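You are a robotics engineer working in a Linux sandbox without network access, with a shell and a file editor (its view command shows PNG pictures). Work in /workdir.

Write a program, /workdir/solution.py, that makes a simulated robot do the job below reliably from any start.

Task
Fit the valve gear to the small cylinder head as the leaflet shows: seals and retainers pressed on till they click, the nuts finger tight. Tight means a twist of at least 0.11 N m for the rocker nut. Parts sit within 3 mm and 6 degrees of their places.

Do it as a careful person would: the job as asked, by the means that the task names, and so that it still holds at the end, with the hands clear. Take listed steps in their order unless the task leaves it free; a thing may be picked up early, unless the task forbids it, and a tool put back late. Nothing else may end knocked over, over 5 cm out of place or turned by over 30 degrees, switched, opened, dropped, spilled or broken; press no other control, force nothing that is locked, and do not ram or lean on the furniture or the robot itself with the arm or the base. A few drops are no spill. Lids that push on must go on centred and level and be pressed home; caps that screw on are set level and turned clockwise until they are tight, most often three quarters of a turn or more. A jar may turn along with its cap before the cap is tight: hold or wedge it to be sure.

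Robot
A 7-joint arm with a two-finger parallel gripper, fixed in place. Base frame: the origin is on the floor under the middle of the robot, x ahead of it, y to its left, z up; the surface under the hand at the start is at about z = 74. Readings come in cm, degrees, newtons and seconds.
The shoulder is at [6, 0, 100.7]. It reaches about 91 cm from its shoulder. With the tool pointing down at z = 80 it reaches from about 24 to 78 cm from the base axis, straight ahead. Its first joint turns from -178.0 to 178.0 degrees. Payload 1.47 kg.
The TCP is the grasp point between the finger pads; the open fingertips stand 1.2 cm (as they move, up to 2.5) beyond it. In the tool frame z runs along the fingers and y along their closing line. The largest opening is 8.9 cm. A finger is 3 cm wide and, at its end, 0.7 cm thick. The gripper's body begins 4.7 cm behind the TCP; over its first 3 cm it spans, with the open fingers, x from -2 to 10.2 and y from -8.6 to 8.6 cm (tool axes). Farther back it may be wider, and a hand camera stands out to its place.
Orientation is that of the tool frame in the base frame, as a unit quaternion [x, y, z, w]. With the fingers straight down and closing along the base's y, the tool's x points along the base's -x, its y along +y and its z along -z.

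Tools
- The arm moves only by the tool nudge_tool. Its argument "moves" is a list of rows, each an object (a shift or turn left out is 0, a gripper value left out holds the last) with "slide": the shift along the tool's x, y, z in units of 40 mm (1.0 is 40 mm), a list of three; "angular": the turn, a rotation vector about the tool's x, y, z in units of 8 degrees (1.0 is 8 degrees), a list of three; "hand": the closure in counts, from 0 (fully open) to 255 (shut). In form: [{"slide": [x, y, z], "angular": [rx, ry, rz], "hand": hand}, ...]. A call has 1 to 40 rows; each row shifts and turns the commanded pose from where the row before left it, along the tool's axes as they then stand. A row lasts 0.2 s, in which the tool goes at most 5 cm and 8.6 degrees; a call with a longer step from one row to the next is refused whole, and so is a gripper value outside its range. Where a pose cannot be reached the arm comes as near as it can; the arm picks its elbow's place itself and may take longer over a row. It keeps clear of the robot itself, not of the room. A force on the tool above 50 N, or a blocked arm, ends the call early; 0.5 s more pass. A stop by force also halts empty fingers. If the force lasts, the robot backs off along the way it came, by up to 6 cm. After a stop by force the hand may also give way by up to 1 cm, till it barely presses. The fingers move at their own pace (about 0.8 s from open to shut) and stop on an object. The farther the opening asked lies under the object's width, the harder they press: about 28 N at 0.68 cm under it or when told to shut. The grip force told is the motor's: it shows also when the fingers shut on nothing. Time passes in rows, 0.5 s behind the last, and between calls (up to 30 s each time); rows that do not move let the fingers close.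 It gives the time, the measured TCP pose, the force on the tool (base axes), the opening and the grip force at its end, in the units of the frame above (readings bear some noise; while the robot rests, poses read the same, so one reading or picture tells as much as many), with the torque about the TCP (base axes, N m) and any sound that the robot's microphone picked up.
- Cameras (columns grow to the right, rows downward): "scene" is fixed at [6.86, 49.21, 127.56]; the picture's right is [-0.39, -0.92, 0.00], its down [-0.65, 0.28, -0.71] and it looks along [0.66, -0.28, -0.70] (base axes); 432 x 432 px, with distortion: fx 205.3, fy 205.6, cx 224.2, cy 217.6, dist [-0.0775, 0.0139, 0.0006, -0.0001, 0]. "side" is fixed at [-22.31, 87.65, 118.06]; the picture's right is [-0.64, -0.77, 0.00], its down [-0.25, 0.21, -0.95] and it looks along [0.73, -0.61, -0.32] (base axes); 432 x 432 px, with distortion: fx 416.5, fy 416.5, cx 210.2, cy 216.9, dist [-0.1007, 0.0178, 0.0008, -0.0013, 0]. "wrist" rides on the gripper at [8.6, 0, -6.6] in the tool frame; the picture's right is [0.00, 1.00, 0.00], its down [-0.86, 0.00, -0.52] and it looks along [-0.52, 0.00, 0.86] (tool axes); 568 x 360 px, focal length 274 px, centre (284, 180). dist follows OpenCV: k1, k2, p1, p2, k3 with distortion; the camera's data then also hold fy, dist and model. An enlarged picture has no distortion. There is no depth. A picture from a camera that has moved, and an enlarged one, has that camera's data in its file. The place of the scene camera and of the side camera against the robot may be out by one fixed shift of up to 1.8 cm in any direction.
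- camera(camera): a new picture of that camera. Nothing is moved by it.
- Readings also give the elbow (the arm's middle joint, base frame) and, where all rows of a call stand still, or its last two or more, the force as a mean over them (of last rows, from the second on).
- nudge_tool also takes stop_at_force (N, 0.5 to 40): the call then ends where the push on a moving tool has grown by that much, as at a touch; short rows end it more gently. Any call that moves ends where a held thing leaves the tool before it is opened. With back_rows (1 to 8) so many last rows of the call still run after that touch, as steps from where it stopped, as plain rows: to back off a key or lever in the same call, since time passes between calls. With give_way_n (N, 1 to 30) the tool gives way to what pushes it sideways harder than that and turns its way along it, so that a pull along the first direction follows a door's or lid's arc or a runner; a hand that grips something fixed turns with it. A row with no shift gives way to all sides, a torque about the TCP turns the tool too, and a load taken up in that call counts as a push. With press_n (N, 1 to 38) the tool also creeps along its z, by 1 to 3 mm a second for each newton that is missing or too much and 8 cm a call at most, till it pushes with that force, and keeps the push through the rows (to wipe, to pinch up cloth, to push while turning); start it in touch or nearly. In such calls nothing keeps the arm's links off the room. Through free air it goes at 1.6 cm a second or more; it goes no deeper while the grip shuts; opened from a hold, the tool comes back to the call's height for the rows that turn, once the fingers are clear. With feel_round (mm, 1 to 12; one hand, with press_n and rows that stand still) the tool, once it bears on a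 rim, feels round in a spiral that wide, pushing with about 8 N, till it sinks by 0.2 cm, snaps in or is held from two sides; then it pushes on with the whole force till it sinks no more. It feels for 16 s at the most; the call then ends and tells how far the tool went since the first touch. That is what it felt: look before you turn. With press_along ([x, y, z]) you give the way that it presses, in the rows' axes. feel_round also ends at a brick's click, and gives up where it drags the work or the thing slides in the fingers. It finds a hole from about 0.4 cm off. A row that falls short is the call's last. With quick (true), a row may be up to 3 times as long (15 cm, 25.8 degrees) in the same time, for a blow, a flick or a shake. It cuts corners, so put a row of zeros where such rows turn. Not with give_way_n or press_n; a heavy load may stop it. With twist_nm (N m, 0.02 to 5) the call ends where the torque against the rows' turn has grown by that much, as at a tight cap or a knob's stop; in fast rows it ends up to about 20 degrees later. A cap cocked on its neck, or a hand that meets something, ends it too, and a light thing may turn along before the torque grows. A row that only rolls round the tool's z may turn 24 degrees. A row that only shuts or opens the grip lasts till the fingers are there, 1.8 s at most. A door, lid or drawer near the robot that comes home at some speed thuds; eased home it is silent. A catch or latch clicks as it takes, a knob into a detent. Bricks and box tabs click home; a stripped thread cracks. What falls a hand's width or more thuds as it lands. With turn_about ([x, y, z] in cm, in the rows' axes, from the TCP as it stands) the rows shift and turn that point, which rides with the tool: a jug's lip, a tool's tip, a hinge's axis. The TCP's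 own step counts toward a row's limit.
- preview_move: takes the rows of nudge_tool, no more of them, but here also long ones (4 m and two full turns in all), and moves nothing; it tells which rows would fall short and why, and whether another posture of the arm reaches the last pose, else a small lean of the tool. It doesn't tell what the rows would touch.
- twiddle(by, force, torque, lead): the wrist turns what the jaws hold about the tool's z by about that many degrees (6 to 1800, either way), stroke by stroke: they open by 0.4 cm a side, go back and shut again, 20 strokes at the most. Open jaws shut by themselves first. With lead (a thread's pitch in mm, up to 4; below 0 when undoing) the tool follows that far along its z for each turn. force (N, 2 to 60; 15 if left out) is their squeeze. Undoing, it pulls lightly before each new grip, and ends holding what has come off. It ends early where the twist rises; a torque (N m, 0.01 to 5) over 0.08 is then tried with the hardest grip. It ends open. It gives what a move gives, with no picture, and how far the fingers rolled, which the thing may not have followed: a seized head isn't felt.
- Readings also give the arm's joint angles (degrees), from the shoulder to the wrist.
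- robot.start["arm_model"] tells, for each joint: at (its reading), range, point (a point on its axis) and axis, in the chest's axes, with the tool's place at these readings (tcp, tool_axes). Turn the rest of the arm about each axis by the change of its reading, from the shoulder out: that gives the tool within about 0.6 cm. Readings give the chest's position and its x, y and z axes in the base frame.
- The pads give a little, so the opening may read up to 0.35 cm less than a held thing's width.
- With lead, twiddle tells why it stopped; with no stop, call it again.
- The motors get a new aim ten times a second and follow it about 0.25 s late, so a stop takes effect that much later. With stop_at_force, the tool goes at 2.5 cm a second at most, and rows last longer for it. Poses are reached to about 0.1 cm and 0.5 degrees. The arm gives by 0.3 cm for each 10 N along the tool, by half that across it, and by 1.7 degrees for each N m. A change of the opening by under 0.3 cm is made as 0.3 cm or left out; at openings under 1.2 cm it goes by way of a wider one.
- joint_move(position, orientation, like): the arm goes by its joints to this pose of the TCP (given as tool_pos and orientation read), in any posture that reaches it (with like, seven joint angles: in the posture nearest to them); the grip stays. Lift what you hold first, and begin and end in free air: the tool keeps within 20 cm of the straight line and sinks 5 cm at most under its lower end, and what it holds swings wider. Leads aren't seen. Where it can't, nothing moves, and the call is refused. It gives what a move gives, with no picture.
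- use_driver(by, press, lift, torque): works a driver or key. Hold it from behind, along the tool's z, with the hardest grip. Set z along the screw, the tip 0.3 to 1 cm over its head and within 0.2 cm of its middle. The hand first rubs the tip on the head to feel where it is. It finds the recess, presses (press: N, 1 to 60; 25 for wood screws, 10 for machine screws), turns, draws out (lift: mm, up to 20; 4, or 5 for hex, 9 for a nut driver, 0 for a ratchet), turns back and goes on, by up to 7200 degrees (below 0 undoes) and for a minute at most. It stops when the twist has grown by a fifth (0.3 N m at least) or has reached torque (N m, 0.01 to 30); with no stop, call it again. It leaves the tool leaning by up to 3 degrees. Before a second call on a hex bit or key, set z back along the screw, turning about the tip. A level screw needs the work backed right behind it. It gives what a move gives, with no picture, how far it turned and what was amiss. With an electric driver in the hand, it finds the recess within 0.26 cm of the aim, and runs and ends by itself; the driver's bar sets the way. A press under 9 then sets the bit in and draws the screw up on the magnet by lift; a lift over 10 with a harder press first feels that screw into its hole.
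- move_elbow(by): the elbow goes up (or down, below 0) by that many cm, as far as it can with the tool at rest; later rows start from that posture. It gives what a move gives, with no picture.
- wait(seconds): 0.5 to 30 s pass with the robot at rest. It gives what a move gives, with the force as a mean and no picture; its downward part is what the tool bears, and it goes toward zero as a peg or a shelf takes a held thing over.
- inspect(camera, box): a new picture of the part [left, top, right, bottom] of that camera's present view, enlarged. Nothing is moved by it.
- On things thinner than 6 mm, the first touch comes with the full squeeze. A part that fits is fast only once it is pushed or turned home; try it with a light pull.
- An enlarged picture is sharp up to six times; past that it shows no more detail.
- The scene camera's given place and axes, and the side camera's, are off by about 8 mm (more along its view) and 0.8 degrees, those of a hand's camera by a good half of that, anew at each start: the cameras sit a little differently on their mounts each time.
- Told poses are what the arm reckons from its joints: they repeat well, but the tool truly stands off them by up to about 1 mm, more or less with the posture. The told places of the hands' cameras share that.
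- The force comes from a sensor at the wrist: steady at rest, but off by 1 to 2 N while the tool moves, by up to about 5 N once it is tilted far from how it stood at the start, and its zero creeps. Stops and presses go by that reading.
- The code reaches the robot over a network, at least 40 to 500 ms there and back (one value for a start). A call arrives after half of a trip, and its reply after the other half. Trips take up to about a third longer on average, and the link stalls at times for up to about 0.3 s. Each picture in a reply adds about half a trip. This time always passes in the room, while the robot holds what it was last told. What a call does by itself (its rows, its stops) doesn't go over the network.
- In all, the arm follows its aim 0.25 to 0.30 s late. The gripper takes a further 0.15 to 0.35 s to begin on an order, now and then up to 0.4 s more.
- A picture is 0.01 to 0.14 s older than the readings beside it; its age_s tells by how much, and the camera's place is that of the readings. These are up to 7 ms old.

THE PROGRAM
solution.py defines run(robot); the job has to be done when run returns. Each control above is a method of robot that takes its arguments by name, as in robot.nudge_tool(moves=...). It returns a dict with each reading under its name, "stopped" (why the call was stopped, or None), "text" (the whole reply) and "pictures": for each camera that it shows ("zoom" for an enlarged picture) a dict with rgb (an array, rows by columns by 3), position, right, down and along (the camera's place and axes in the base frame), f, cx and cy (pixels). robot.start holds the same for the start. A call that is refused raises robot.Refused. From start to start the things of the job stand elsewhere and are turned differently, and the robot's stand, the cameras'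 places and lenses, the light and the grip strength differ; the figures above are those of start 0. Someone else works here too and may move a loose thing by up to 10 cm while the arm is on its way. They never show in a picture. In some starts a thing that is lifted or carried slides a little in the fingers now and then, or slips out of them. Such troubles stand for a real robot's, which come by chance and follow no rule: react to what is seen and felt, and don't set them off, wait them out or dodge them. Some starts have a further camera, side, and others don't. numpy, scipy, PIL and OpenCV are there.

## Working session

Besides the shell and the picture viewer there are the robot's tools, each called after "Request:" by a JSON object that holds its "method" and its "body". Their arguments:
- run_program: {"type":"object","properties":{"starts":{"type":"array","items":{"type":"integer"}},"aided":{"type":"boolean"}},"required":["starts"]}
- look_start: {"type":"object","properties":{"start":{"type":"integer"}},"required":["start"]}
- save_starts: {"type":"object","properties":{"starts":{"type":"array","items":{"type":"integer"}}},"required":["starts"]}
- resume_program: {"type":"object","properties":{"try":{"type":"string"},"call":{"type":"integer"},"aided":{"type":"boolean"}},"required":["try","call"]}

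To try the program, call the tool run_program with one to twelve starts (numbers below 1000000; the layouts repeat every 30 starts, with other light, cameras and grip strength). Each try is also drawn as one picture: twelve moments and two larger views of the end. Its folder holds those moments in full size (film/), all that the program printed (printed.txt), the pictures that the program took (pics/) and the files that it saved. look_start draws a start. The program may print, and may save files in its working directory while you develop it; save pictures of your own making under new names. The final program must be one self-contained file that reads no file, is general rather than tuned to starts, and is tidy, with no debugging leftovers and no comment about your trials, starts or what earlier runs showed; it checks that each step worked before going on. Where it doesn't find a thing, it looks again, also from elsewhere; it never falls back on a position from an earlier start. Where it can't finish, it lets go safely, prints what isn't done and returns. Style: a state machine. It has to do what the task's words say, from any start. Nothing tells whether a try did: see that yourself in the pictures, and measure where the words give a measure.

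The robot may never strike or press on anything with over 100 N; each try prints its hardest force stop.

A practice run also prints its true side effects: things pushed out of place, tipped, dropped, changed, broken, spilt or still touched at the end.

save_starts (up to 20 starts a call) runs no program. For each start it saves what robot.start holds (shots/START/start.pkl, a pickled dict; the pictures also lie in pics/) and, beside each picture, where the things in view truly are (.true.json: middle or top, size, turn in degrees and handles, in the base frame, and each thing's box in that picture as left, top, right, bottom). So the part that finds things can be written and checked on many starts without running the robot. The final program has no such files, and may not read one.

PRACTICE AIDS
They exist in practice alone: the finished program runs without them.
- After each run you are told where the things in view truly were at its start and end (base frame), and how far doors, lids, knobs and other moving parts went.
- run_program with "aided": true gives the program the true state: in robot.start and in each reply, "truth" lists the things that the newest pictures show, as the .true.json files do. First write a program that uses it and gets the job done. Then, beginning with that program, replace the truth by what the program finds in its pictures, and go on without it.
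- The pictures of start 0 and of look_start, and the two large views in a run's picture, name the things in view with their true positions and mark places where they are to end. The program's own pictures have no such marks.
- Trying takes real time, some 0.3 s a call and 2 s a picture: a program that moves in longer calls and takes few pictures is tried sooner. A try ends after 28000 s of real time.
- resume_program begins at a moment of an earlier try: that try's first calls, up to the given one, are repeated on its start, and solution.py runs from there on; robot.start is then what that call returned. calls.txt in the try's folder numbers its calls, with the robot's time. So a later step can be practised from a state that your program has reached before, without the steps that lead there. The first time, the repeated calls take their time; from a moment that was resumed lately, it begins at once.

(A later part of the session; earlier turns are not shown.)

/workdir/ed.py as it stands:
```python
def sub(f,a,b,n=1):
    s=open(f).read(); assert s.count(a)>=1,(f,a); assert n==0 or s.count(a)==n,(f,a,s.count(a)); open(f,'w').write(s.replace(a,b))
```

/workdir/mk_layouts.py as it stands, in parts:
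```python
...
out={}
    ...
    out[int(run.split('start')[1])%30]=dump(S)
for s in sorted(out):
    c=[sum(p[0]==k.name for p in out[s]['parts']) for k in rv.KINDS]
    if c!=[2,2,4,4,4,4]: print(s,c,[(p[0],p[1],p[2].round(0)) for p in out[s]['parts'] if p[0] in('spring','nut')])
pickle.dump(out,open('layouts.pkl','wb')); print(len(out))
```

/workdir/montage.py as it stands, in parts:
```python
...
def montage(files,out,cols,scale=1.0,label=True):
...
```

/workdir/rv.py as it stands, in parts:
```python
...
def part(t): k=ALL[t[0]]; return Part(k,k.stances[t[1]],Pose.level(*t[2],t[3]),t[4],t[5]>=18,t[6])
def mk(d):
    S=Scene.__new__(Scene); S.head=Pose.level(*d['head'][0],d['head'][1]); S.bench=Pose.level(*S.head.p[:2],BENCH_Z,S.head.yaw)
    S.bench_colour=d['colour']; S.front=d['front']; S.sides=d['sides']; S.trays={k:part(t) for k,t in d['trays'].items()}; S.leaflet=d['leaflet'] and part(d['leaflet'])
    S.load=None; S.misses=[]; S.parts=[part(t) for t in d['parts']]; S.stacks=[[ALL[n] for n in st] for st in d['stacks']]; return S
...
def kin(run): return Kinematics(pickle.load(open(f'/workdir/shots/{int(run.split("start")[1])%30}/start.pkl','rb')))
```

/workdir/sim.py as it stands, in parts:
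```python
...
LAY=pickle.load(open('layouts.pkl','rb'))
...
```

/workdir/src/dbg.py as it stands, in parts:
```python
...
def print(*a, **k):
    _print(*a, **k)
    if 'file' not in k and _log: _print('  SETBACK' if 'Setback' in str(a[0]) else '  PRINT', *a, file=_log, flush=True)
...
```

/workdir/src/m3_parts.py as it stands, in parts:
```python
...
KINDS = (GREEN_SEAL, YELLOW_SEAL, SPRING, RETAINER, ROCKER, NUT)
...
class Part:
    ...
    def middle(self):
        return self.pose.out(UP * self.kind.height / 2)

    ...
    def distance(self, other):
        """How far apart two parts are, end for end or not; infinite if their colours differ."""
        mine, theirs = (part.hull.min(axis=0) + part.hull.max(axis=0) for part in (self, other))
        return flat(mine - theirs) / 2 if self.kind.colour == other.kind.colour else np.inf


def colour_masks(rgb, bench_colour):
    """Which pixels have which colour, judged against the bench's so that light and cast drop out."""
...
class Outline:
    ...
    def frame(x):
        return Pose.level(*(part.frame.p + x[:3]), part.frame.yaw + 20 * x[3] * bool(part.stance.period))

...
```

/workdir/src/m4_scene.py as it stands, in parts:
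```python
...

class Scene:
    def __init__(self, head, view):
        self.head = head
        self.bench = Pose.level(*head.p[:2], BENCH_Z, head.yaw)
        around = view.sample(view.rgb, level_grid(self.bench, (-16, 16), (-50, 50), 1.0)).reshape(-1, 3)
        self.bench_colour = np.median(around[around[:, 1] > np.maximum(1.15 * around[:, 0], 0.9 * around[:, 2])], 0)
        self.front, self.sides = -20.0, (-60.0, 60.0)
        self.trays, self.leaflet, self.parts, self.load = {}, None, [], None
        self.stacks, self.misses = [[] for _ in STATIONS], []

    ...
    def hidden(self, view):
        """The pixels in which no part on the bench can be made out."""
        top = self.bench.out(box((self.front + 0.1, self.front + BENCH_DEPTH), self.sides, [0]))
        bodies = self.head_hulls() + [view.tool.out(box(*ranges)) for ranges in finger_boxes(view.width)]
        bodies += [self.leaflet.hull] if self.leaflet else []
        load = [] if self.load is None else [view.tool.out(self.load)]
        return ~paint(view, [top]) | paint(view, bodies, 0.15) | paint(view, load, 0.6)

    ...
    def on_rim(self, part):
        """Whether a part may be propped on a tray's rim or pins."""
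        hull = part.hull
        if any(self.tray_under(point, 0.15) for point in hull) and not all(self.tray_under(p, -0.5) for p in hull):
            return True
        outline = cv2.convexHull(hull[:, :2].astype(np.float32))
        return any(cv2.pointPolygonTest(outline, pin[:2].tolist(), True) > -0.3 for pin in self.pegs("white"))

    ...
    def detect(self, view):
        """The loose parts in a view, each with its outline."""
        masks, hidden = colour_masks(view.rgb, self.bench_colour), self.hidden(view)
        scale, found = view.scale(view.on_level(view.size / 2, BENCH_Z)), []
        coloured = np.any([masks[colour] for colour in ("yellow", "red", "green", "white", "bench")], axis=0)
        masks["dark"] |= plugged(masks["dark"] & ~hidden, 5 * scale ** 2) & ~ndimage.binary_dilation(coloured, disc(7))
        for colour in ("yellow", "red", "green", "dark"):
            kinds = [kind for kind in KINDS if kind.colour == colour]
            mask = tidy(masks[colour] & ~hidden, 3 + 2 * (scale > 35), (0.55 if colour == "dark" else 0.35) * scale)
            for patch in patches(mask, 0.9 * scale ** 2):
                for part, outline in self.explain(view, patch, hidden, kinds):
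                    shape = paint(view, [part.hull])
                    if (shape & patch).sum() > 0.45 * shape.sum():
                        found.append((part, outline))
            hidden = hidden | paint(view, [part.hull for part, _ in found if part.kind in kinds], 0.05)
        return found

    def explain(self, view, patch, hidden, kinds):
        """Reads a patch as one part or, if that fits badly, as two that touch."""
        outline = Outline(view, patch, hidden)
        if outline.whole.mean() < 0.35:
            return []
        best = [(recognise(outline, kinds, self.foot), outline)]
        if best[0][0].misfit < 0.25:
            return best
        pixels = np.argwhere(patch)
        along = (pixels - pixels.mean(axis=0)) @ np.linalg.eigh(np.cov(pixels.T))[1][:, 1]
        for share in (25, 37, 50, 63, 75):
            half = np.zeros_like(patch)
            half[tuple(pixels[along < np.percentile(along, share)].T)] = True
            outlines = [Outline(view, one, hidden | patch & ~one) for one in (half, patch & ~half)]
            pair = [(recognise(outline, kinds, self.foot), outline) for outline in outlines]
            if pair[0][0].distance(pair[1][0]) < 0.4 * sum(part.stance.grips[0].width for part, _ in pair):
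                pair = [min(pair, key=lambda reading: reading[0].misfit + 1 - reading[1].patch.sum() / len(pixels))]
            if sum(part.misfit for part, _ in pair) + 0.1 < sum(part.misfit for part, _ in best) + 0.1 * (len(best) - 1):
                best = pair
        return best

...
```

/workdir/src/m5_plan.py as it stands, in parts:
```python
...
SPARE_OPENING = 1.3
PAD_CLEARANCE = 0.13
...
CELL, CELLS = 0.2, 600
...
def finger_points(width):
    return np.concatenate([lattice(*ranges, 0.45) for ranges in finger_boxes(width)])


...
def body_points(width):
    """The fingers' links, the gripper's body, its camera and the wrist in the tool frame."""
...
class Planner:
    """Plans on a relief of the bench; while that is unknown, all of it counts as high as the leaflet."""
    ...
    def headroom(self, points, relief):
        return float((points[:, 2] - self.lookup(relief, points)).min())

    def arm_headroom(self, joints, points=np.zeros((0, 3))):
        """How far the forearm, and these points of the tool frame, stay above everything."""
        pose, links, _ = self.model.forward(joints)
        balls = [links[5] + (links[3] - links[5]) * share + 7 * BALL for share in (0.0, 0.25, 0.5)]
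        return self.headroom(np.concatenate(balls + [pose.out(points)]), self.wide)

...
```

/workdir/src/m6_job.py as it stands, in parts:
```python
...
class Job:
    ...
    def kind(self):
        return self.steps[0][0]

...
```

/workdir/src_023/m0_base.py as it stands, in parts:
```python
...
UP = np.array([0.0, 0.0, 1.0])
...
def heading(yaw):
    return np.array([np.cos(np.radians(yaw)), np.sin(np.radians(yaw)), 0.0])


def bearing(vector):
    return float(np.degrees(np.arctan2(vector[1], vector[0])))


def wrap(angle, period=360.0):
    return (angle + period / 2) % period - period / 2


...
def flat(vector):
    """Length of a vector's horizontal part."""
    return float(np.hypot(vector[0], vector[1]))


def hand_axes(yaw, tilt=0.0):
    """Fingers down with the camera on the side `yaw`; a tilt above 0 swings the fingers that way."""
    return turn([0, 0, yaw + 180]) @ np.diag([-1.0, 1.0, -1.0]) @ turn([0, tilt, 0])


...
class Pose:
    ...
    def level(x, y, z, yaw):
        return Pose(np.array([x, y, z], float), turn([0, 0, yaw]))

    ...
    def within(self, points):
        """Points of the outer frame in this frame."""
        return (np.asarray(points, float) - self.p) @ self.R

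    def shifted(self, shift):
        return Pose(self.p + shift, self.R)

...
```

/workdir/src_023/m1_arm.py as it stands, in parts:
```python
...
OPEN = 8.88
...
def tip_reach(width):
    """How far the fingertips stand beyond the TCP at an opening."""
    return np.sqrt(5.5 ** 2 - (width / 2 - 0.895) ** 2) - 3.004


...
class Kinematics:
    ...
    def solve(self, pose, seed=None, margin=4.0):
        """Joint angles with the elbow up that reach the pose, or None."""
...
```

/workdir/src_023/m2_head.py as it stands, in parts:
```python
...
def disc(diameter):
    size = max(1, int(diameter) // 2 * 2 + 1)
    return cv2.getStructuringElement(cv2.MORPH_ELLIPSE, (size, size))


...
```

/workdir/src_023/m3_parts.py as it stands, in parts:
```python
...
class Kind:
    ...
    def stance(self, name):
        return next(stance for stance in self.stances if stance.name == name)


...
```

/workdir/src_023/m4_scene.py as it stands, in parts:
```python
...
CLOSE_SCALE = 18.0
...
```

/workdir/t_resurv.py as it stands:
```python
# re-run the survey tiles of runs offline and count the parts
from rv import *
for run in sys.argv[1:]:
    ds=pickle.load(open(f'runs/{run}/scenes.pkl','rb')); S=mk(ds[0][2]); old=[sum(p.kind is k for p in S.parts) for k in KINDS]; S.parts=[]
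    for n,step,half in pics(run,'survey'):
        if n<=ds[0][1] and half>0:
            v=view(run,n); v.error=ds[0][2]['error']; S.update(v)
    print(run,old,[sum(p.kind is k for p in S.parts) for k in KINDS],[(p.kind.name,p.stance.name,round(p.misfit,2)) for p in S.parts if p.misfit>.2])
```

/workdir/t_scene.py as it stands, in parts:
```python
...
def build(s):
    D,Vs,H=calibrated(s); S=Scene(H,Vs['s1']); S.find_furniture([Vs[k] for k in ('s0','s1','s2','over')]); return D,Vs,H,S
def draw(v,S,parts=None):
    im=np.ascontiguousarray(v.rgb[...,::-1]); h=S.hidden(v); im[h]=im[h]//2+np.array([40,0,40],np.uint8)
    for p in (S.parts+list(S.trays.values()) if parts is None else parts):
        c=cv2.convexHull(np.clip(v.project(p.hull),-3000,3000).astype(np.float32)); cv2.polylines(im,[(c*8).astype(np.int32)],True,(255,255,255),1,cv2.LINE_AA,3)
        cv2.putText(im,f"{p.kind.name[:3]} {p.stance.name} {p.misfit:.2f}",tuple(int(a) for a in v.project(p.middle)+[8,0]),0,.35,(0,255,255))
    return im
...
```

```bash
cd /workdir && export OMP_NUM_THREADS=1 OPENBLAS_NUM_THREADS=1; cat > t_one.py <<'P'
from t_scene import *
ims=[]
for s,k in ((27,'p7'),(29,'p10'),(21,'p9')):
    D,Vs,H,S=build(s); v=Vs[k]; F=S.detect(v); ims.append(draw(v,S,[p for p,_ in F]))
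    m=colour_masks(v.rgb,S.bench_colour); mm=np.zeros_like(ims[-1]); mm[m['blue']]=(255,0,0); mm[m['dark']]=(255,255,255); mm[m['bench']]=(0,128,0); mm[S.hidden(v)]//=2; ims.append(mm)
    logs = np.log(cv2.GaussianBlur(v.rgb.astype(np.float32), (0, 0), 0.9) + 6) - np.log(S.bench_colour + 6)
    red, blue, light = logs[..., 0] - logs[..., 1], logs[..., 2] - logs[..., 1], logs.mean(axis=2)
    print(s,S.bench_colour)
    for a in (red,blue,light): print(cv2.blur(a,(5,5))[180,180:440:12].round(2))
montage(ims,'v/a.png',2,.8,False)
P
python3 t_one.py; (python3 mk_layouts.py > /tmp/lay.txt 2>&1 &)
```

```text
27 [ 80.39453 118.59375 109.53516]
[-0.    0.   -0.04 -0.02 -0.14 -0.01 -0.07  0.09  0.19  0.1   0.01  0.03  0.03  0.07  0.04  0.07  0.21  0.14  0.05  0.06  0.04  0.04]
[0.52 0.52 0.55 0.52 0.56 0.4  0.09 0.42 0.26 0.19 0.   0.03 0.01 0.03 0.02 0.13 0.25 0.13 0.02 0.02 0.01 0.02]
[ 0.08  0.05  0.01  0.05 -0.79 -1.28 -1.58 -0.75 -0.18 -0.94 -1.18 -1.15 -0.98 -0.98 -1.18 -0.96 -0.21 -0.64 -0.14 -0.09 -0.07 -0.07]
29 [ 66.78516 100.43164  92.08984]
[ 0.03  0.03  0.04  0.05  0.02 -0.    0.19 -0.06 -0.11 -0.   -0.02 -0.05 -0.05 -0.13  0.18  0.01  0.03  0.03  0.01  0.01 -0.01 -0.  ]
[-0.    0.01  0.01  0.01  0.02  0.11  0.24  0.08  0.03  0.02  0.05  0.    0.02  0.03  0.24  0.42  0.06  0.05  0.03  0.02  0.03  0.03]
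[-0.08 -0.1  -0.13 -0.16 -0.2  -0.91 -0.29 -1.52 -1.56 -1.26 -1.18 -1.32 -1.37 -1.76 -0.75 -0.96 -0.61 -0.57 -0.54 -0.49 -0.5  -0.48]
21 [67.12012 99.94873 91.90967]
[0.05 0.04 0.05 0.06 0.21 0.   0.07 0.12 0.17 0.07 0.06 0.16 0.12 0.13 0.   0.17 0.04 0.04 0.04 0.03 0.03 0.02]
[0.02 0.02 0.02 0.03 0.24 0.19 0.24 0.25 0.27 0.29 0.3  0.29 0.27 0.25 0.2  0.26 0.01 0.02 0.02 0.01 0.01 0.01]
[-0.02 -0.02 -0.06 -0.08 -0.02 -1.23 -1.1  -0.98 -0.76 -1.25 -1.3  -0.97 -1.07 -0.99 -1.2  -0.39 -0.09 -0.11 -0.11 -0.12 -0.11 -0.1 ]
```

View /workdir/v/a.png

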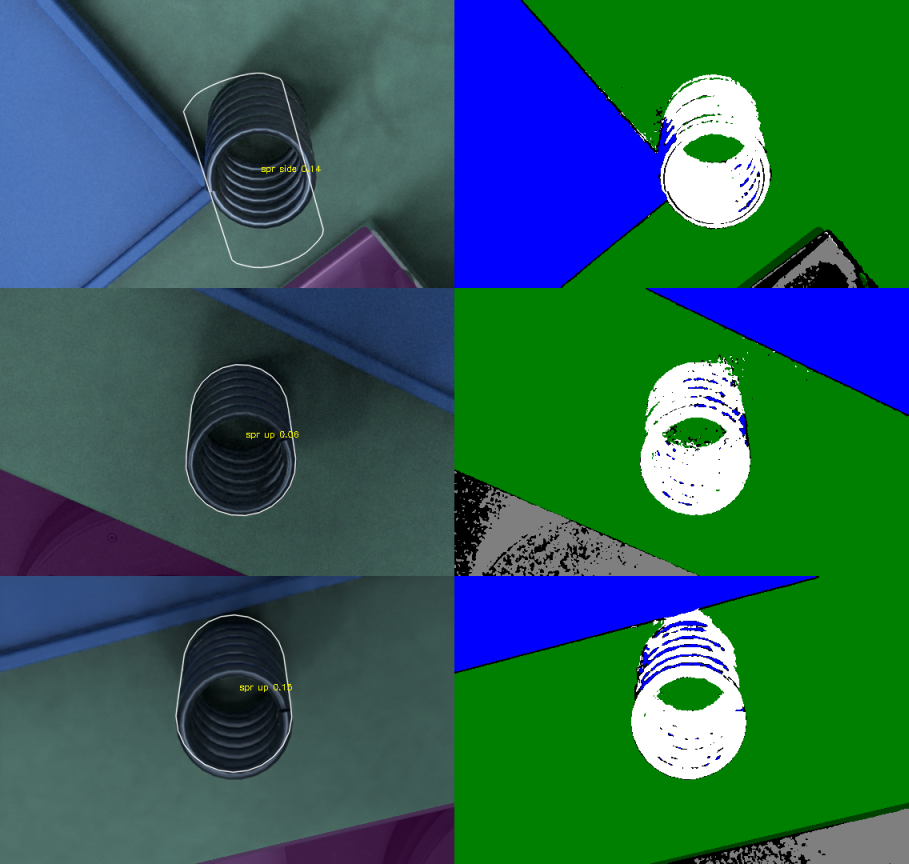

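```bash
cd /workdir && export OMP_NUM_THREADS=1 OPENBLAS_NUM_THREADS=1; pkill -f mk_layouts; python3 - <<'P'
from ed import sub
f='src/m4_scene.py'
sub(f,'''            if pair[0][0].distance(pair[1][0]) < 0.4 * sum(part.stance.grips[0].width for part, _ in pair):
                pair = [min(pair, key=lambda reading: reading[0].misfit + 1 - reading[1].patch.sum() / len(pixels))]
            if sum(part.misfit for part, _ in pair) + 0.1 < sum(part.misfit for part, _ in best) + 0.1 * (len(best) - 1):
                best = pair
''','''            apart = pair[0][0].distance(pair[1][0]) > 0.4 * sum(part.stance.grips[0].width for part, _ in pair)
            if apart and sum(part.misfit + 0.1 for part, _ in pair) < sum(part.misfit + 0.1 for part, _ in best):
                best = pair
''')
P
(python3 mk_layouts.py > /tmp/lay.txt 2>&1 &) ; cat > t_one.py <<'P'
from t_scene import *
ims=[]
for s,k in ((27,'p7'),(29,'p10'),(19,'p8')):
    D,Vs,H,S=build(s); v=Vs[k]; F=S.detect(v); ims.append(draw(v,S,[p for p,_ in F]))
    mm=np.zeros_like(ims[-1])
    for p,o in F: mm[o.patch]=255
    ims.append(mm)
montage(ims,'v/a.png',2,.6,False)
P
python3 t_one.py
```

```text
(no output)
```

View /workdir/v/a.png

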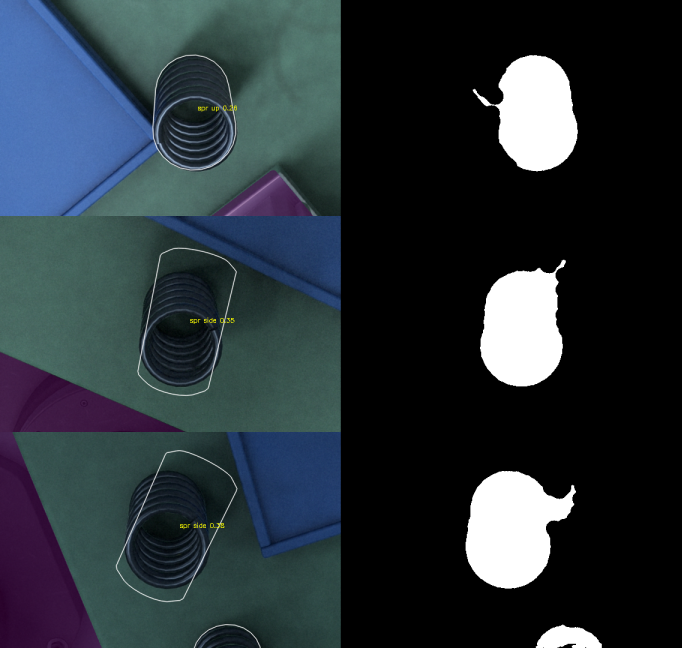

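```bash
cd /workdir && export OMP_NUM_THREADS=1 OPENBLAS_NUM_THREADS=1; pkill -f mk_layouts; python3 - <<'P'
from ed import sub
f='src/m4_scene.py'
sub(f,'''class Scene:
''','''def trimmed(patch, thickness):
    """A patch without the spurs that shadows add to it; its corners stay."""
    core = cv2.morphologyEx(patch.astype(np.uint8), cv2.MORPH_OPEN, disc(thickness))
    body = patch & (cv2.dilate(core, disc(0.42 * thickness)) > 0)
    return body if body.sum() > 0.88 * patch.sum() else patch


class Scene:
''')
sub(f,'''self.explain(view, patch, hidden, kinds):''','''self.explain(view, trimmed(patch, 1.1 * scale), hidden, kinds):''')
P
(python3 t_closefit.py > /tmp/closefit_new.txt; python3 mk_layouts.py > /tmp/lay.txt 2>&1 ) & python3 t_resurv.py $(cd runs; ls -d 024_* 023_*) | grep -v "\] \[2, 2, 4, 4, 4, 4\] \[\]"; wait; cat /tmp/closefit_new.txt /tmp/lay.txt
```

```text
023_start32 [2, 2, 3, 4, 4, 4] [2, 2, 4, 4, 4, 4] [('rocker arm', 'up', 0.25)]
023_start33 [2, 2, 3, 4, 4, 3] [2, 2, 4, 4, 4, 3] [('rocker arm', 'up', 0.38)]
023_start37 [2, 2, 4, 4, 4, 4] [2, 2, 4, 4, 4, 4] [('rocker arm', 'up', 0.26), ('rocker arm', 'up', 0.3)]
023_start38 [2, 2, 4, 4, 4, 4] [2, 2, 4, 4, 4, 4] [('rocker arm', 'up', 0.28), ('nut', 'side', 0.21), ('nut', 'side', 0.2)]
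023_start39 [2, 2, 2, 4, 4, 5] [2, 2, 2, 4, 4, 6] [('rocker arm', 'up', 0.29)]
023_start40 [2, 2, 4, 4, 4, 4] [2, 2, 4, 4, 4, 4] [('rocker arm', 'down', 0.34)]
023_start43 [2, 2, 2, 4, 4, 4] [2, 2, 3, 4, 4, 5] [('rocker arm', 'up', 0.28)]
023_start53 [2, 2, 4, 4, 4, 4] [2, 2, 4, 4, 4, 4] [('rocker arm', 'up', 0.28)]
023_start57 [2, 2, 3, 4, 4, 4] [2, 2, 4, 4, 4, 4] [('rocker arm', 'up', 0.32), ('nut', 'side', 0.24), ('rocker arm', 'up', 0.27), ('nut', 'side', 0.21)]
023_start58 [2, 2, 4, 4, 4, 4] [2, 2, 4, 4, 4, 4] [('rocker arm', 'down', 0.24)]
023_start59 [2, 2, 3, 4, 4, 4] [2, 2, 4, 4, 4, 4] [('rocker arm', 'up', 0.29), ('rocker arm', 'up', 0.37)]
024_start11 [2, 2, 3, 4, 4, 5] [2, 2, 4, 4, 5, 4] []
024_start12 [2, 2, 4, 4, 4, 4] [2, 2, 4, 4, 4, 4] [('rocker arm', 'up', 0.29)]
024_start17 [2, 2, 3, 4, 4, 4] [2, 2, 3, 4, 4, 5] []
024_start20 [2, 2, 3, 4, 4, 4] [2, 2, 4, 4, 4, 4] [('rocker arm', 'up', 0.26)]
024_start24 [2, 2, 4, 4, 4, 4] [2, 2, 4, 4, 4, 4] [('rocker arm', 'up', 0.27), ('rocker arm', 'up', 0.21)]
024_start26 [2, 2, 4, 4, 4, 4] [2, 2, 3, 4, 4, 4] [('rocker arm', 'up', 0.29)]
024_start5 [2, 2, 3, 4, 4, 4] [2, 2, 4, 4, 4, 4] [('rocker arm', 'up', 0.3)]
024_start6 [2, 2, 4, 4, 4, 4] [2, 2, 4, 4, 5, 4] [('nut', 'side', 0.23)]
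2 p1 ('nut', 'side') 90 nut side 0.09 0.0 yaw 10 [-0.05 -0.06 -0.01] rim False
3 p1 ('nut', 'side') 90 nut side 0.14 0.0 yaw -38 [ 0.01  0.05 -0.01] rim True
3 p2 ('nut', 'side') 90 nut side 0.02 0.0 yaw 13 [ 0.03  0.09 -0.01] rim False
4 p4 ('rocker', 'up') 11 rocker arm down 0.1 0.02 yaw 2 [-0.23  0.08 -0.52] rim True
7 p2 ('nut', 'side') 90 nut side 0.07 0.0 yaw -28 [ 0.17  0.03 -0.02] rim False
13 p1 ('rocker', 'side') 90 rocker arm side 0.03 0.0 yaw 90 [-0.   -0.01  0.05] rim False
13 p3 ('nut', 'side') 90 nut side 0.03 0.14 yaw 8 [ 0.02 -0.04 -0.01] rim False
14 p1 ('rocker', 'up') 12 rocker arm up 0.13 0.0 yaw 1 [-0.03 -0.19 -0.36] rim True
14 p4 ('rocker', 'up') 0 rocker arm up 0.3 0.0 yaw -1 [ 0.11 -0.04 -0.04] rim False
19 p2 ('rocker', 'up') 15 rocker arm up 0.16 0.0 yaw 1 [-0.14 -0.06 -0.44] rim True
19 p8 ('spring', 'up') 0 spring up 0.16 0.25 yaw 0 [-0.07 -0.01  0.01] rim False
21 p2 ('rocker', 'up') 17 rocker arm up 0.1 0.0 yaw 2 [-0.05 -0.27 -0.38] rim True
21 p9 ('spring', 'up') 0 spring up 0.15 0.25 yaw 0 [ 0.1  -0.05  0.01] rim False
25 p1 ('nut', 'side') 90 nut side 0.06 0.0 yaw 10 [-0.01  0.02 -0.02] rim True
27 p5 ('rocker', 'up') none
29 p10 ('spring', 'up') 0 spring up 0.15 0.25 yaw 0 [ 0.11 -0.06  0.01] rim False
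('nut', 'side') 35 [-0.018  0.025 -0.016  0.042  0.033  0.    -0.069] [0.075 0.082 0.002 0.029 0.027 0.024 5.828]
('rocker', 'top') 47 [-0.022  0.016  0.014 -0.006  2.806] [0.056 0.063 0.026 0.02  0.259]
('rocker', 'up') 47 [-0.038  0.023  0.001  0.025 -0.006  0.     0.088] [0.056 0.062 0.007 0.041 0.036 0.    0.509]
('spring', 'up') 66 [-0.004  0.007  0.002  0.026 -0.007  0.25   0.   ] [0.059 0.055 0.005 0.033 0.035 0.    0.   ]
('seal', 'top') 46 [-0.018 -0.014  0.055 -0.001  2.74 ] [0.047 0.068 0.027 0.011 0.156]
('seal', 'up') 46 [-0.071 -0.005 -0.026  0.022  0.015  0.002  0.   ] [0.049 0.065 0.001 0.007 0.014 0.024 0.   ]
('retainer', 'top') 18 [-0.037  0.005  0.     0.     3.323] [0.052 0.07  0.    0.    0.211]
('retainer', 'up') 18 [-0.051  0.005 -0.081  0.01   0.005  0.     0.   ] [0.053 0.07  0.001 0.003 0.003 0.011 0.   ]
('seal', 'down') 5 [-0.046  0.003 -0.025  0.016 -0.004  0.     0.   ] [0.05  0.088 0.002 0.027 0.032 0.005 0.   ]
('seal', 'side') 1 [-0.02  -0.024 -0.029  0.052 -0.02   0.     0.514] [0. 0. 0. 0. 0. 0. 0.]
('spring', 'side') 2 [-0.079 -0.075 -0.035  0.078  0.044  0.25   1.496] [0.028 0.034 0.    0.015 0.009 0.    0.921]
('rocker', 'side') 1 [ 0.009  0.013  0.048  0.025  0.002  0.    89.534] [0. 0. 0. 0. 0. 0. 0.]
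6 [2, 2, 4, 4, 5, 4] [('nut', 1, array([51.,  2., 74.])), ('nut', 1, array([71., -0., 74.])), ('nut', 1, array([40., 23., 74.])), ('nut', 1, array([45., 16., 74.])), ('spring', 0, array([32., 22., 74.])), ('spring', 0, array([ 9., 50., 75.])), ('spring', 0, array([32., 57., 74.])), ('spring', 0, array([14., 68., 74.]))]
8 [2, 2, 3, 4, 4, 5] [('nut', 1, array([70., 22., 74.])), ('nut', 1, array([43., 19., 74.])), ('nut', 1, array([46., 10., 74.])), ('nut', 1, array([37., 20., 74.])), ('spring', 0, array([34., 26., 74.])), ('spring', 0, array([28., 71., 74.])), ('spring', 0, array([ 2., 59., 74.])), ('nut', 1, array([-0., 55., 74.]))]
11 [2, 2, 4, 4, 5, 4] [('nut', 1, array([ 49., -59.,  74.])), ('nut', 1, array([ 47., -53.,  74.])), ('nut', 1, array([ 51., -18.,  74.])), ('nut', 1, array([ 47., -16.,  74.])), ('spring', 0, array([50., 17., 74.])), ('spring', 0, array([48., 28., 74.])), ('spring', 0, array([68., 18., 75.])), ('spring', 0, array([61., 29., 74.]))]
13 [2, 2, 3, 4, 4, 5] [('nut', 1, array([86.,  5., 75.])), ('nut', 1, array([73.,  9., 75.])), ('nut', 1, array([68.,  4., 74.])), ('nut', 1, array([77., 12., 75.])), ('spring', 0, array([34., 36., 75.])), ('spring', 0, array([50., 58., 74.])), ('nut', 1, array([25., 46., 75.])), ('spring', 0, array([29., 64., 74.]))]
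17 [2, 2, 3, 4, 4, 5] [('nut', 1, array([ 45., -38.,  74.])), ('nut', 1, array([ 42., -25.,  74.])), ('nut', 1, array([ 61., -40.,  74.])), ('nut', 1, array([ 57., -22.,  75.])), ('spring', 0, array([48., 12., 74.])), ('spring', 0, array([45., 23., 74.])), ('spring', 0, array([63., 51., 74.])), ('nut', 1, array([60., 29., 75.]))]
26 [2, 2, 3, 4, 4, 4] [('nut', 1, array([ 67., -40.,  74.])), ('nut', 1, array([ 61., -36.,  74.])), ('nut', 1, array([ 48., -43.,  74.])), ('nut', 1, array([ 62., -13.,  75.])), ('spring', 0, array([48., 53., 74.])), ('spring', 0, array([39., 30., 74.])), ('spring', 0, array([67., 50., 74.]))]
30
```

```bash
cd /workdir && export OMP_NUM_THREADS=1 OPENBLAS_NUM_THREADS=1; python3 - <<'P'
from ed import sub
f='src/m4_scene.py'
sub(f,'''                for part, outline in self.explain(view, trimmed(patch, 1.1 * scale), hidden, kinds):''','''                patch = trimmed(patch, 1.1 * scale) if colour == "dark" and scale > CLOSE_SCALE else patch
                for part, outline in self.explain(view, patch, hidden, kinds):''')
sub('mk_layouts.py','''for s in sorted(out):
''','''for s in sorted(out):
    P=out[s]['parts']
    if sum(p[0]=='spring' for p in P)==3:
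        i=max((i for i,p in enumerate(P) if p[0]=='nut'),key=lambda i:rv.Pose.level(*out[s]['head'][0],out[s]['head'][1]).within(P[i][2])[1]); P[i]=('spring',0,*P[i][2:])
''')
P
python3 mk_layouts.py; (python3 sim.py 0 0 $(seq 0 14) > /tmp/s1.txt 2>&1 & python3 sim.py 0 0 $(seq 15 29) > /tmp/s2.txt 2>&1; wait); cat /tmp/s1.txt /tmp/s2.txt
```

```text
30
0 OK  picks29 t1430 cpu7 
1 FAIL picks21 t1285 cpu38 yellow/up:t0y3 NOPLAN(rocker/up[ 17. -20.] y94 r77) rocker/up:t0y37 <Stopped, as it got no further after many attempts. Not done: rocker ar>
2 OK  picks29 t1431 cpu4 green /up:t0y2
3 FAIL picks23 t1402 cpu14 NOPLAN(nut/side[ 6. -31.] y63 r78) NOPLAN(nut/side[ 4. -34.] y157 r79) <Stopped, as it got no further after many attempts. Not done: nut 3, nu>
4 OK  picks33 t1567 cpu8 rocker/side:t0y134>0 rocker/side:t45y5>-30 rocker/up:t0y-1
5 OK  picks30 t1474 cpu6 yellow/up:t0y-6
6 OK  picks29 t1430 cpu8 yellow/side:t45y-42>-27 yellow/up:t0y-3
7 OK  picks30 t1460 cpu6 green /up:t0y-7
8 OK  picks32 t1523 cpu7 NOPLAN(yellow/side[16. 34.] y-136 r74) NOPLAN(spring/up[15. 36.] y0 r74) yellow/up:t0y4
9 FAIL picks34 t1482 cpu6 <Setback: there is no way to the next place.> retain/down:t55y-0>-35 retain/down:t55y-6>-35 retain/down:t55y1>-35 retain/down:t55y-1>-35 retain/down:t55y-2>-35 retain/down:t55y-3>-35 retain/down:t55y-6>-35 retain/down:t55y-5>-35 retain/down:t55y6>-35 retain/down:t55y-2>-35 retain/down:t55y6>-35 retain/down:t55y1>-35 retain/down:t55y-4>-35 retain/down:t55y1>-35 retain/down:t55y8>-35 retain/down:t55y-1>-35 retain/down:t55y5>-35 retain/down:t55y3>-35 retain/down:t55y7>-35 retain/down:t55y-4>-35 retain/down:t55y4>-35 retain/down:t55y1>-35 retain/down:t55y-4>-35 retain/down:t55y-6>-35 <Stopped, as it got no further after many attempts. Not done: retainer >
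10 FAIL picks19 t1232 cpu16 NOPLAN(rocker/up[ 8. -17.] y27 r75) <Stopped, as it got no further after many attempts. Not done: rocker ar>
11 OK  picks28 t1393 cpu6 rocker/up:t0y130
12 OK  picks29 t1449 cpu5 yellow/up:t0y6
13 OK  picks33 t1578 cpu7 
14 OK  picks30 t1466 cpu5 green /up:t0y36 nut/up:t0y-63
15 OK  picks31 t1522 cpu8 
16 OK  picks30 t1466 cpu5 yellow/up:t0y-6
17 OK  picks31 t1497 cpu6 yellow/up:t0y-4
18 OK  picks29 t1453 cpu5 yellow/up:t0y7
19 OK  picks29 t1435 cpu6 
20 FAIL picks21 t1200 cpu31 yellow/up:t0y-5 NOPLAN(rocker/up[ 14. -18.] y76 r84) <Stopped, as it got no further after many attempts. Not done: rocker ar>
21 OK  picks30 t1474 cpu5 rocker/up:t0y-133>0 rocker/up:t0y-88
22 FAIL picks42 t1671 cpu21 yellow/side:t45y-89>-27 yellow/up:t0y-4 yellow/up:t0y-6 retain/down:t55y-49>-35 retain/down:t55y-50>-35 retain/down:t55y10>-35 retain/down:t55y49>-35 retain/down:t55y-49>-35 retain/down:t55y10>-35 retain/down:t55y-53>-35 retain/down:t55y-45>-35 retain/down:t55y50>-35 retain/down:t55y52>-35 retain/down:t55y-52>-35 retain/down:t55y-45>-35 retain/down:t55y-50>-35 retain/down:t55y9>-35 retain/down:t55y-45>-35 retain/down:t55y-53>-35 retain/down:t55y11>-35 retain/down:t55y53>-35 retain/down:t55y46>-35 retain/down:t55y-50>-35 retain/down:t55y46>-35 retain/down:t55y-46>-35 retain/down:t55y-54>-35 retain/down:t55y-52>-35 retain/down:t55y46>-35 <Stopped, as it got no further after many attempts. Not done: retainer >
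23 OK  picks27 t1371 cpu5 
24 OK  picks31 t1503 cpu5 yellow/up:t0y-5
25 FAIL picks29 t1623 cpu46 green /up:t0y7 NOPLAN(nut/side[ 17. -30.] y14 r77) <Stopped, as it got no further after many attempts. Not done: nut 4.>
26 OK  picks32 t1521 cpu6 rocker/up:t0y84 nut/up:t0y50
27 OK  picks31 t1537 cpu9 
28 OK  picks29 t1458 cpu4 yellow/up:t0y-5
29 OK  picks30 t1469 cpu5 rocker/up:t0y-124>0 rocker/up:t0y-40
```

```bash
cd /workdir && export OMP_NUM_THREADS=1 OPENBLAS_NUM_THREADS=1; cat > t_dead.py <<'P'
from sim import *
ims=[]
def draw(S,K,p):
    P=Planner(K,S,None); c=np.rint(p.frame.p[:2]/CELL).astype(int)+CELLS
    r=cv2.erode(P.fine,disc(3))[c[1]-110:c[1]+110,c[0]-110:c[0]+110]
    im=cv2.applyColorMap(np.clip(np.sqrt(np.maximum(r-74,0))*50,0,255).astype(np.uint8),cv2.COLORMAP_TURBO); im=cv2.resize(im,(440,440),interpolation=0)
    d=heading(bearing(K.shoulder-p.frame.p)); cv2.arrowedLine(im,tuple((220+60*d[:2]).astype(int).tolist()),tuple((220+150*d[:2]).astype(int).tolist()),(255,255,255),1); cv2.circle(im,(220,220),45,(255,255,255))
    return im[::-1].copy()
for a in sys.argv[1:]:
    lay,x,y=map(int,a.split(',')); S=mk(LAY[lay]); K=kin(f'start{lay}'); p=min(S.parts,key=lambda q:flat(S.bench.within(q.frame.p)-[x,y,0]))
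    im=draw(S,K,p); cv2.putText(im,a,(5,15),0,.5,(255,255,255)); ims.append(im)
    S.parts=[q for q in S.parts if q is p or KINDS.index(q.kind)>=KINDS.index(p.kind)]
    P=Planner(K,S,p); az=bearing(p.frame.p-K.shoulder); print(a,p.kind.name,'r',round(flat(p.frame.p-K.shoulder)),'rim',S.on_rim(p))
    for grip in p.stance.grips:
      for side in (90,-90):
        yaw=p.frame.yaw+grip.angle+side; row=[]
        if abs(wrap(yaw-az))>150: continue
        for tilt in (-35,-20,0,10,20,35,50):
            lift = p.kind.seat.lift if p.stance.name == "up" else PAD_CLEARANCE; height = p.middle[2] - p.frame.p[2] - lift
            sine, cosine = abs(np.sin(np.radians(tilt))), np.cos(np.radians(tilt)); depth = max(0.15, (height - 1.55 * sine) / cosine)
            across = -np.sign(tilt) * (1.55 - (height - depth * cosine) / sine) if tilt else 0.0
            axes = hand_axes(yaw, tilt); middle = p.middle + grip.offset * heading(p.frame.yaw + grip.angle)
            pose = Pose(middle - axes @ [across, 0, tip_reach(grip.width) - depth], axes); op=min(grip.width + SPARE_OPENING, OPEN)
            f=.05-P.headroom(pose.out(np.r_[finger_points(grip.width),finger_points(op)]),P.fine); b=.5-P.headroom(pose.out(np.r_[body_points(grip.width),body_points(op)]),P.wide)
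            j=K.solve(pose); ja=K.solve(pose.shifted(9*UP))
            row.append(f"{tilt}:f{max(f,0):.1f} b{max(b,0):.1f} {'-' if j is None else 'R' if P.arm_headroom(j)>.5 else 'a'}{'-' if ja is None else 'R'}")
        print('  w',grip.width,'rel',round(wrap(yaw-az)),' | '.join(row))
montage(ims,'v/a.png',3,1,False)
P
python3 t_dead.py 1,17,-20 10,8,-17 20,14,-18 3,6,-31 3,4,-34 25,17,-30
```

```text
1,17,-20 rocker arm r 77 rim False
  w 2.15 rel -95 -35:f0.0 b0.0 -- | -20:f0.0 b0.0 -- | 0:f0.0 b0.0 -- | 10:f0.0 b0.0 -- | 20:f0.0 b10.2 -- | 35:f0.0 b17.9 -- | 50:f0.0 b22.1 --
  w 2.15 rel 85 -35:f0.0 b24.5 -- | -20:f0.0 b20.0 -- | 0:f0.0 b13.7 -- | 10:f0.0 b5.0 -- | 20:f0.0 b0.0 -- | 35:f0.0 b0.0 -- | 50:f0.0 b0.0 --
  w 7.4 rel -5 -35:f0.0 b0.0 -- | -20:f0.0 b0.0 -- | 0:f0.0 b0.0 -- | 10:f0.0 b5.2 -- | 20:f0.0 b3.3 RR | 35:f0.0 b3.7 aR | 50:f0.0 b3.6 aR
10,8,-17 rocker arm r 75 rim True
  w 2.15 rel 27 -35:f0.0 b11.7 -- | -20:f0.0 b6.9 -- | 0:f0.0 b0.0 -- | 10:f0.0 b2.3 RR | 20:f0.0 b6.0 RR | 35:f0.0 b8.1 RR | 50:f0.0 b9.3 RR
  w 7.4 rel 117 -35:f2.7 b7.8 RR | -20:f0.2 b2.3 RR | 0:f0.8 b0.3 -- | 10:f0.8 b0.0 -- | 20:f0.8 b0.0 -- | 35:f0.4 b0.0 -- | 50:f1.0 b0.4 --
  w 7.4 rel -63 -35:f0.4 b0.0 -- | -20:f0.8 b0.0 -- | 0:f0.8 b0.3 -- | 10:f0.4 b2.2 -- | 20:f0.2 b2.3 RR | 35:f2.7 b7.8 RR | 50:f4.0 b10.0 RR
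20,14,-18 rocker arm r 84 rim False
  w 2.15 rel -122 -35:f0.0 b0.0 -- | -20:f0.0 b0.0 -- | 0:f0.0 b2.0 -- | 10:f0.0 b6.9 -- | 20:f0.0 b10.3 -- | 35:f0.0 b17.8 -- | 50:f0.0 b22.3 --
  w 2.15 rel 58 -35:f0.0 b24.6 -- | -20:f0.0 b21.4 -- | 0:f0.0 b15.1 -- | 10:f0.0 b9.2 -- | 20:f0.0 b3.5 -- | 35:f0.0 b0.0 -- | 50:f0.0 b0.0 --
  w 7.4 rel 148 -35:f3.0 b8.1 -- | -20:f0.0 b9.3 -- | 0:f0.0 b9.3 -- | 10:f0.0 b9.0 -- | 20:f0.0 b0.0 -- | 35:f0.0 b0.0 -- | 50:f0.0 b0.0 --
  w 7.4 rel -32 -35:f0.0 b0.0 -- | -20:f0.0 b0.0 -- | 0:f0.0 b9.3 -- | 10:f0.0 b9.0 -- | 20:f0.0 b9.3 -- | 35:f3.0 b8.1 -- | 50:f5.7 b8.8 aR
3,6,-31 nut r 78 rim False
  w 1.85 rel -77 -35:f0.1 b0.0 -- | -20:f0.1 b0.0 -- | 0:f0.2 b0.0 -- | 10:f0.2 b0.0 -- | 20:f0.2 b0.0 -- | 35:f0.2 b0.0 -- | 50:f0.1 b0.0 --
  w 1.85 rel 103 -35:f0.2 b0.0 -- | -20:f0.2 b0.0 -- | 0:f0.2 b0.0 -- | 10:f0.1 b0.0 -- | 20:f0.1 b0.0 -- | 35:f0.1 b0.0 -- | 50:f0.5 b0.0 --
  w 2.0 rel 13 -35:f1.3 b0.0 -- | -20:f1.4 b0.0 -- | 0:f1.6 b0.0 -- | 10:f1.5 b0.0 -- | 20:f1.4 b0.0 RR | 35:f1.3 b0.0 RR | 50:f1.3 b0.0 RR
3,4,-34 nut r 79 rim True
  w 1.85 rel 20 -35:f0.8 b0.0 -- | -20:f0.7 b0.0 -- | 0:f1.3 b0.0 -- | 10:f1.3 b0.0 -- | 20:f1.3 b0.0 RR | 35:f1.3 b0.0 RR | 50:f1.3 b0.0 RR
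  w 2.0 rel -70 -35:f0.3 b0.0 -- | -20:f0.6 b0.0 -- | 0:f1.3 b0.0 -- | 10:f1.3 b0.0 -- | 20:f1.3 b0.0 -- | 35:f1.3 b0.0 -- | 50:f1.0 b0.0 --
  w 2.0 rel 110 -35:f1.3 b0.0 -- | -20:f1.3 b0.0 -- | 0:f1.3 b0.0 -- | 10:f0.9 b0.0 -- | 20:f0.6 b0.0 -- | 35:f0.3 b0.0 -- | 50:f0.3 b0.0 --
25,17,-30 nut r 77 rim False
  w 1.85 rel -11 -35:f0.0 b0.0 -- | -20:f0.0 b0.0 -- | 0:f0.0 b0.0 -- | 10:f0.0 b1.2 R- | 20:f0.0 b8.3 RR | 35:f0.0 b8.1 RR | 50:f0.0 b8.6 RR
  w 2.0 rel 79 -35:f0.0 b24.7 -- | -20:f0.0 b21.5 -- | 0:f0.0 b17.9 -- | 10:f0.0 b13.3 -- | 20:f0.0 b0.0 -- | 35:f0.0 b0.0 -- | 50:f0.0 b0.0 --
  w 2.0 rel -101 -35:f0.0 b0.0 -- | -20:f0.0 b0.0 -- | 0:f0.0 b0.7 -- | 10:f0.0 b7.8 -- | 20:f0.0 b16.2 -- | 35:f0.0 b21.0 -- | 50:f0.0 b23.6 --
```

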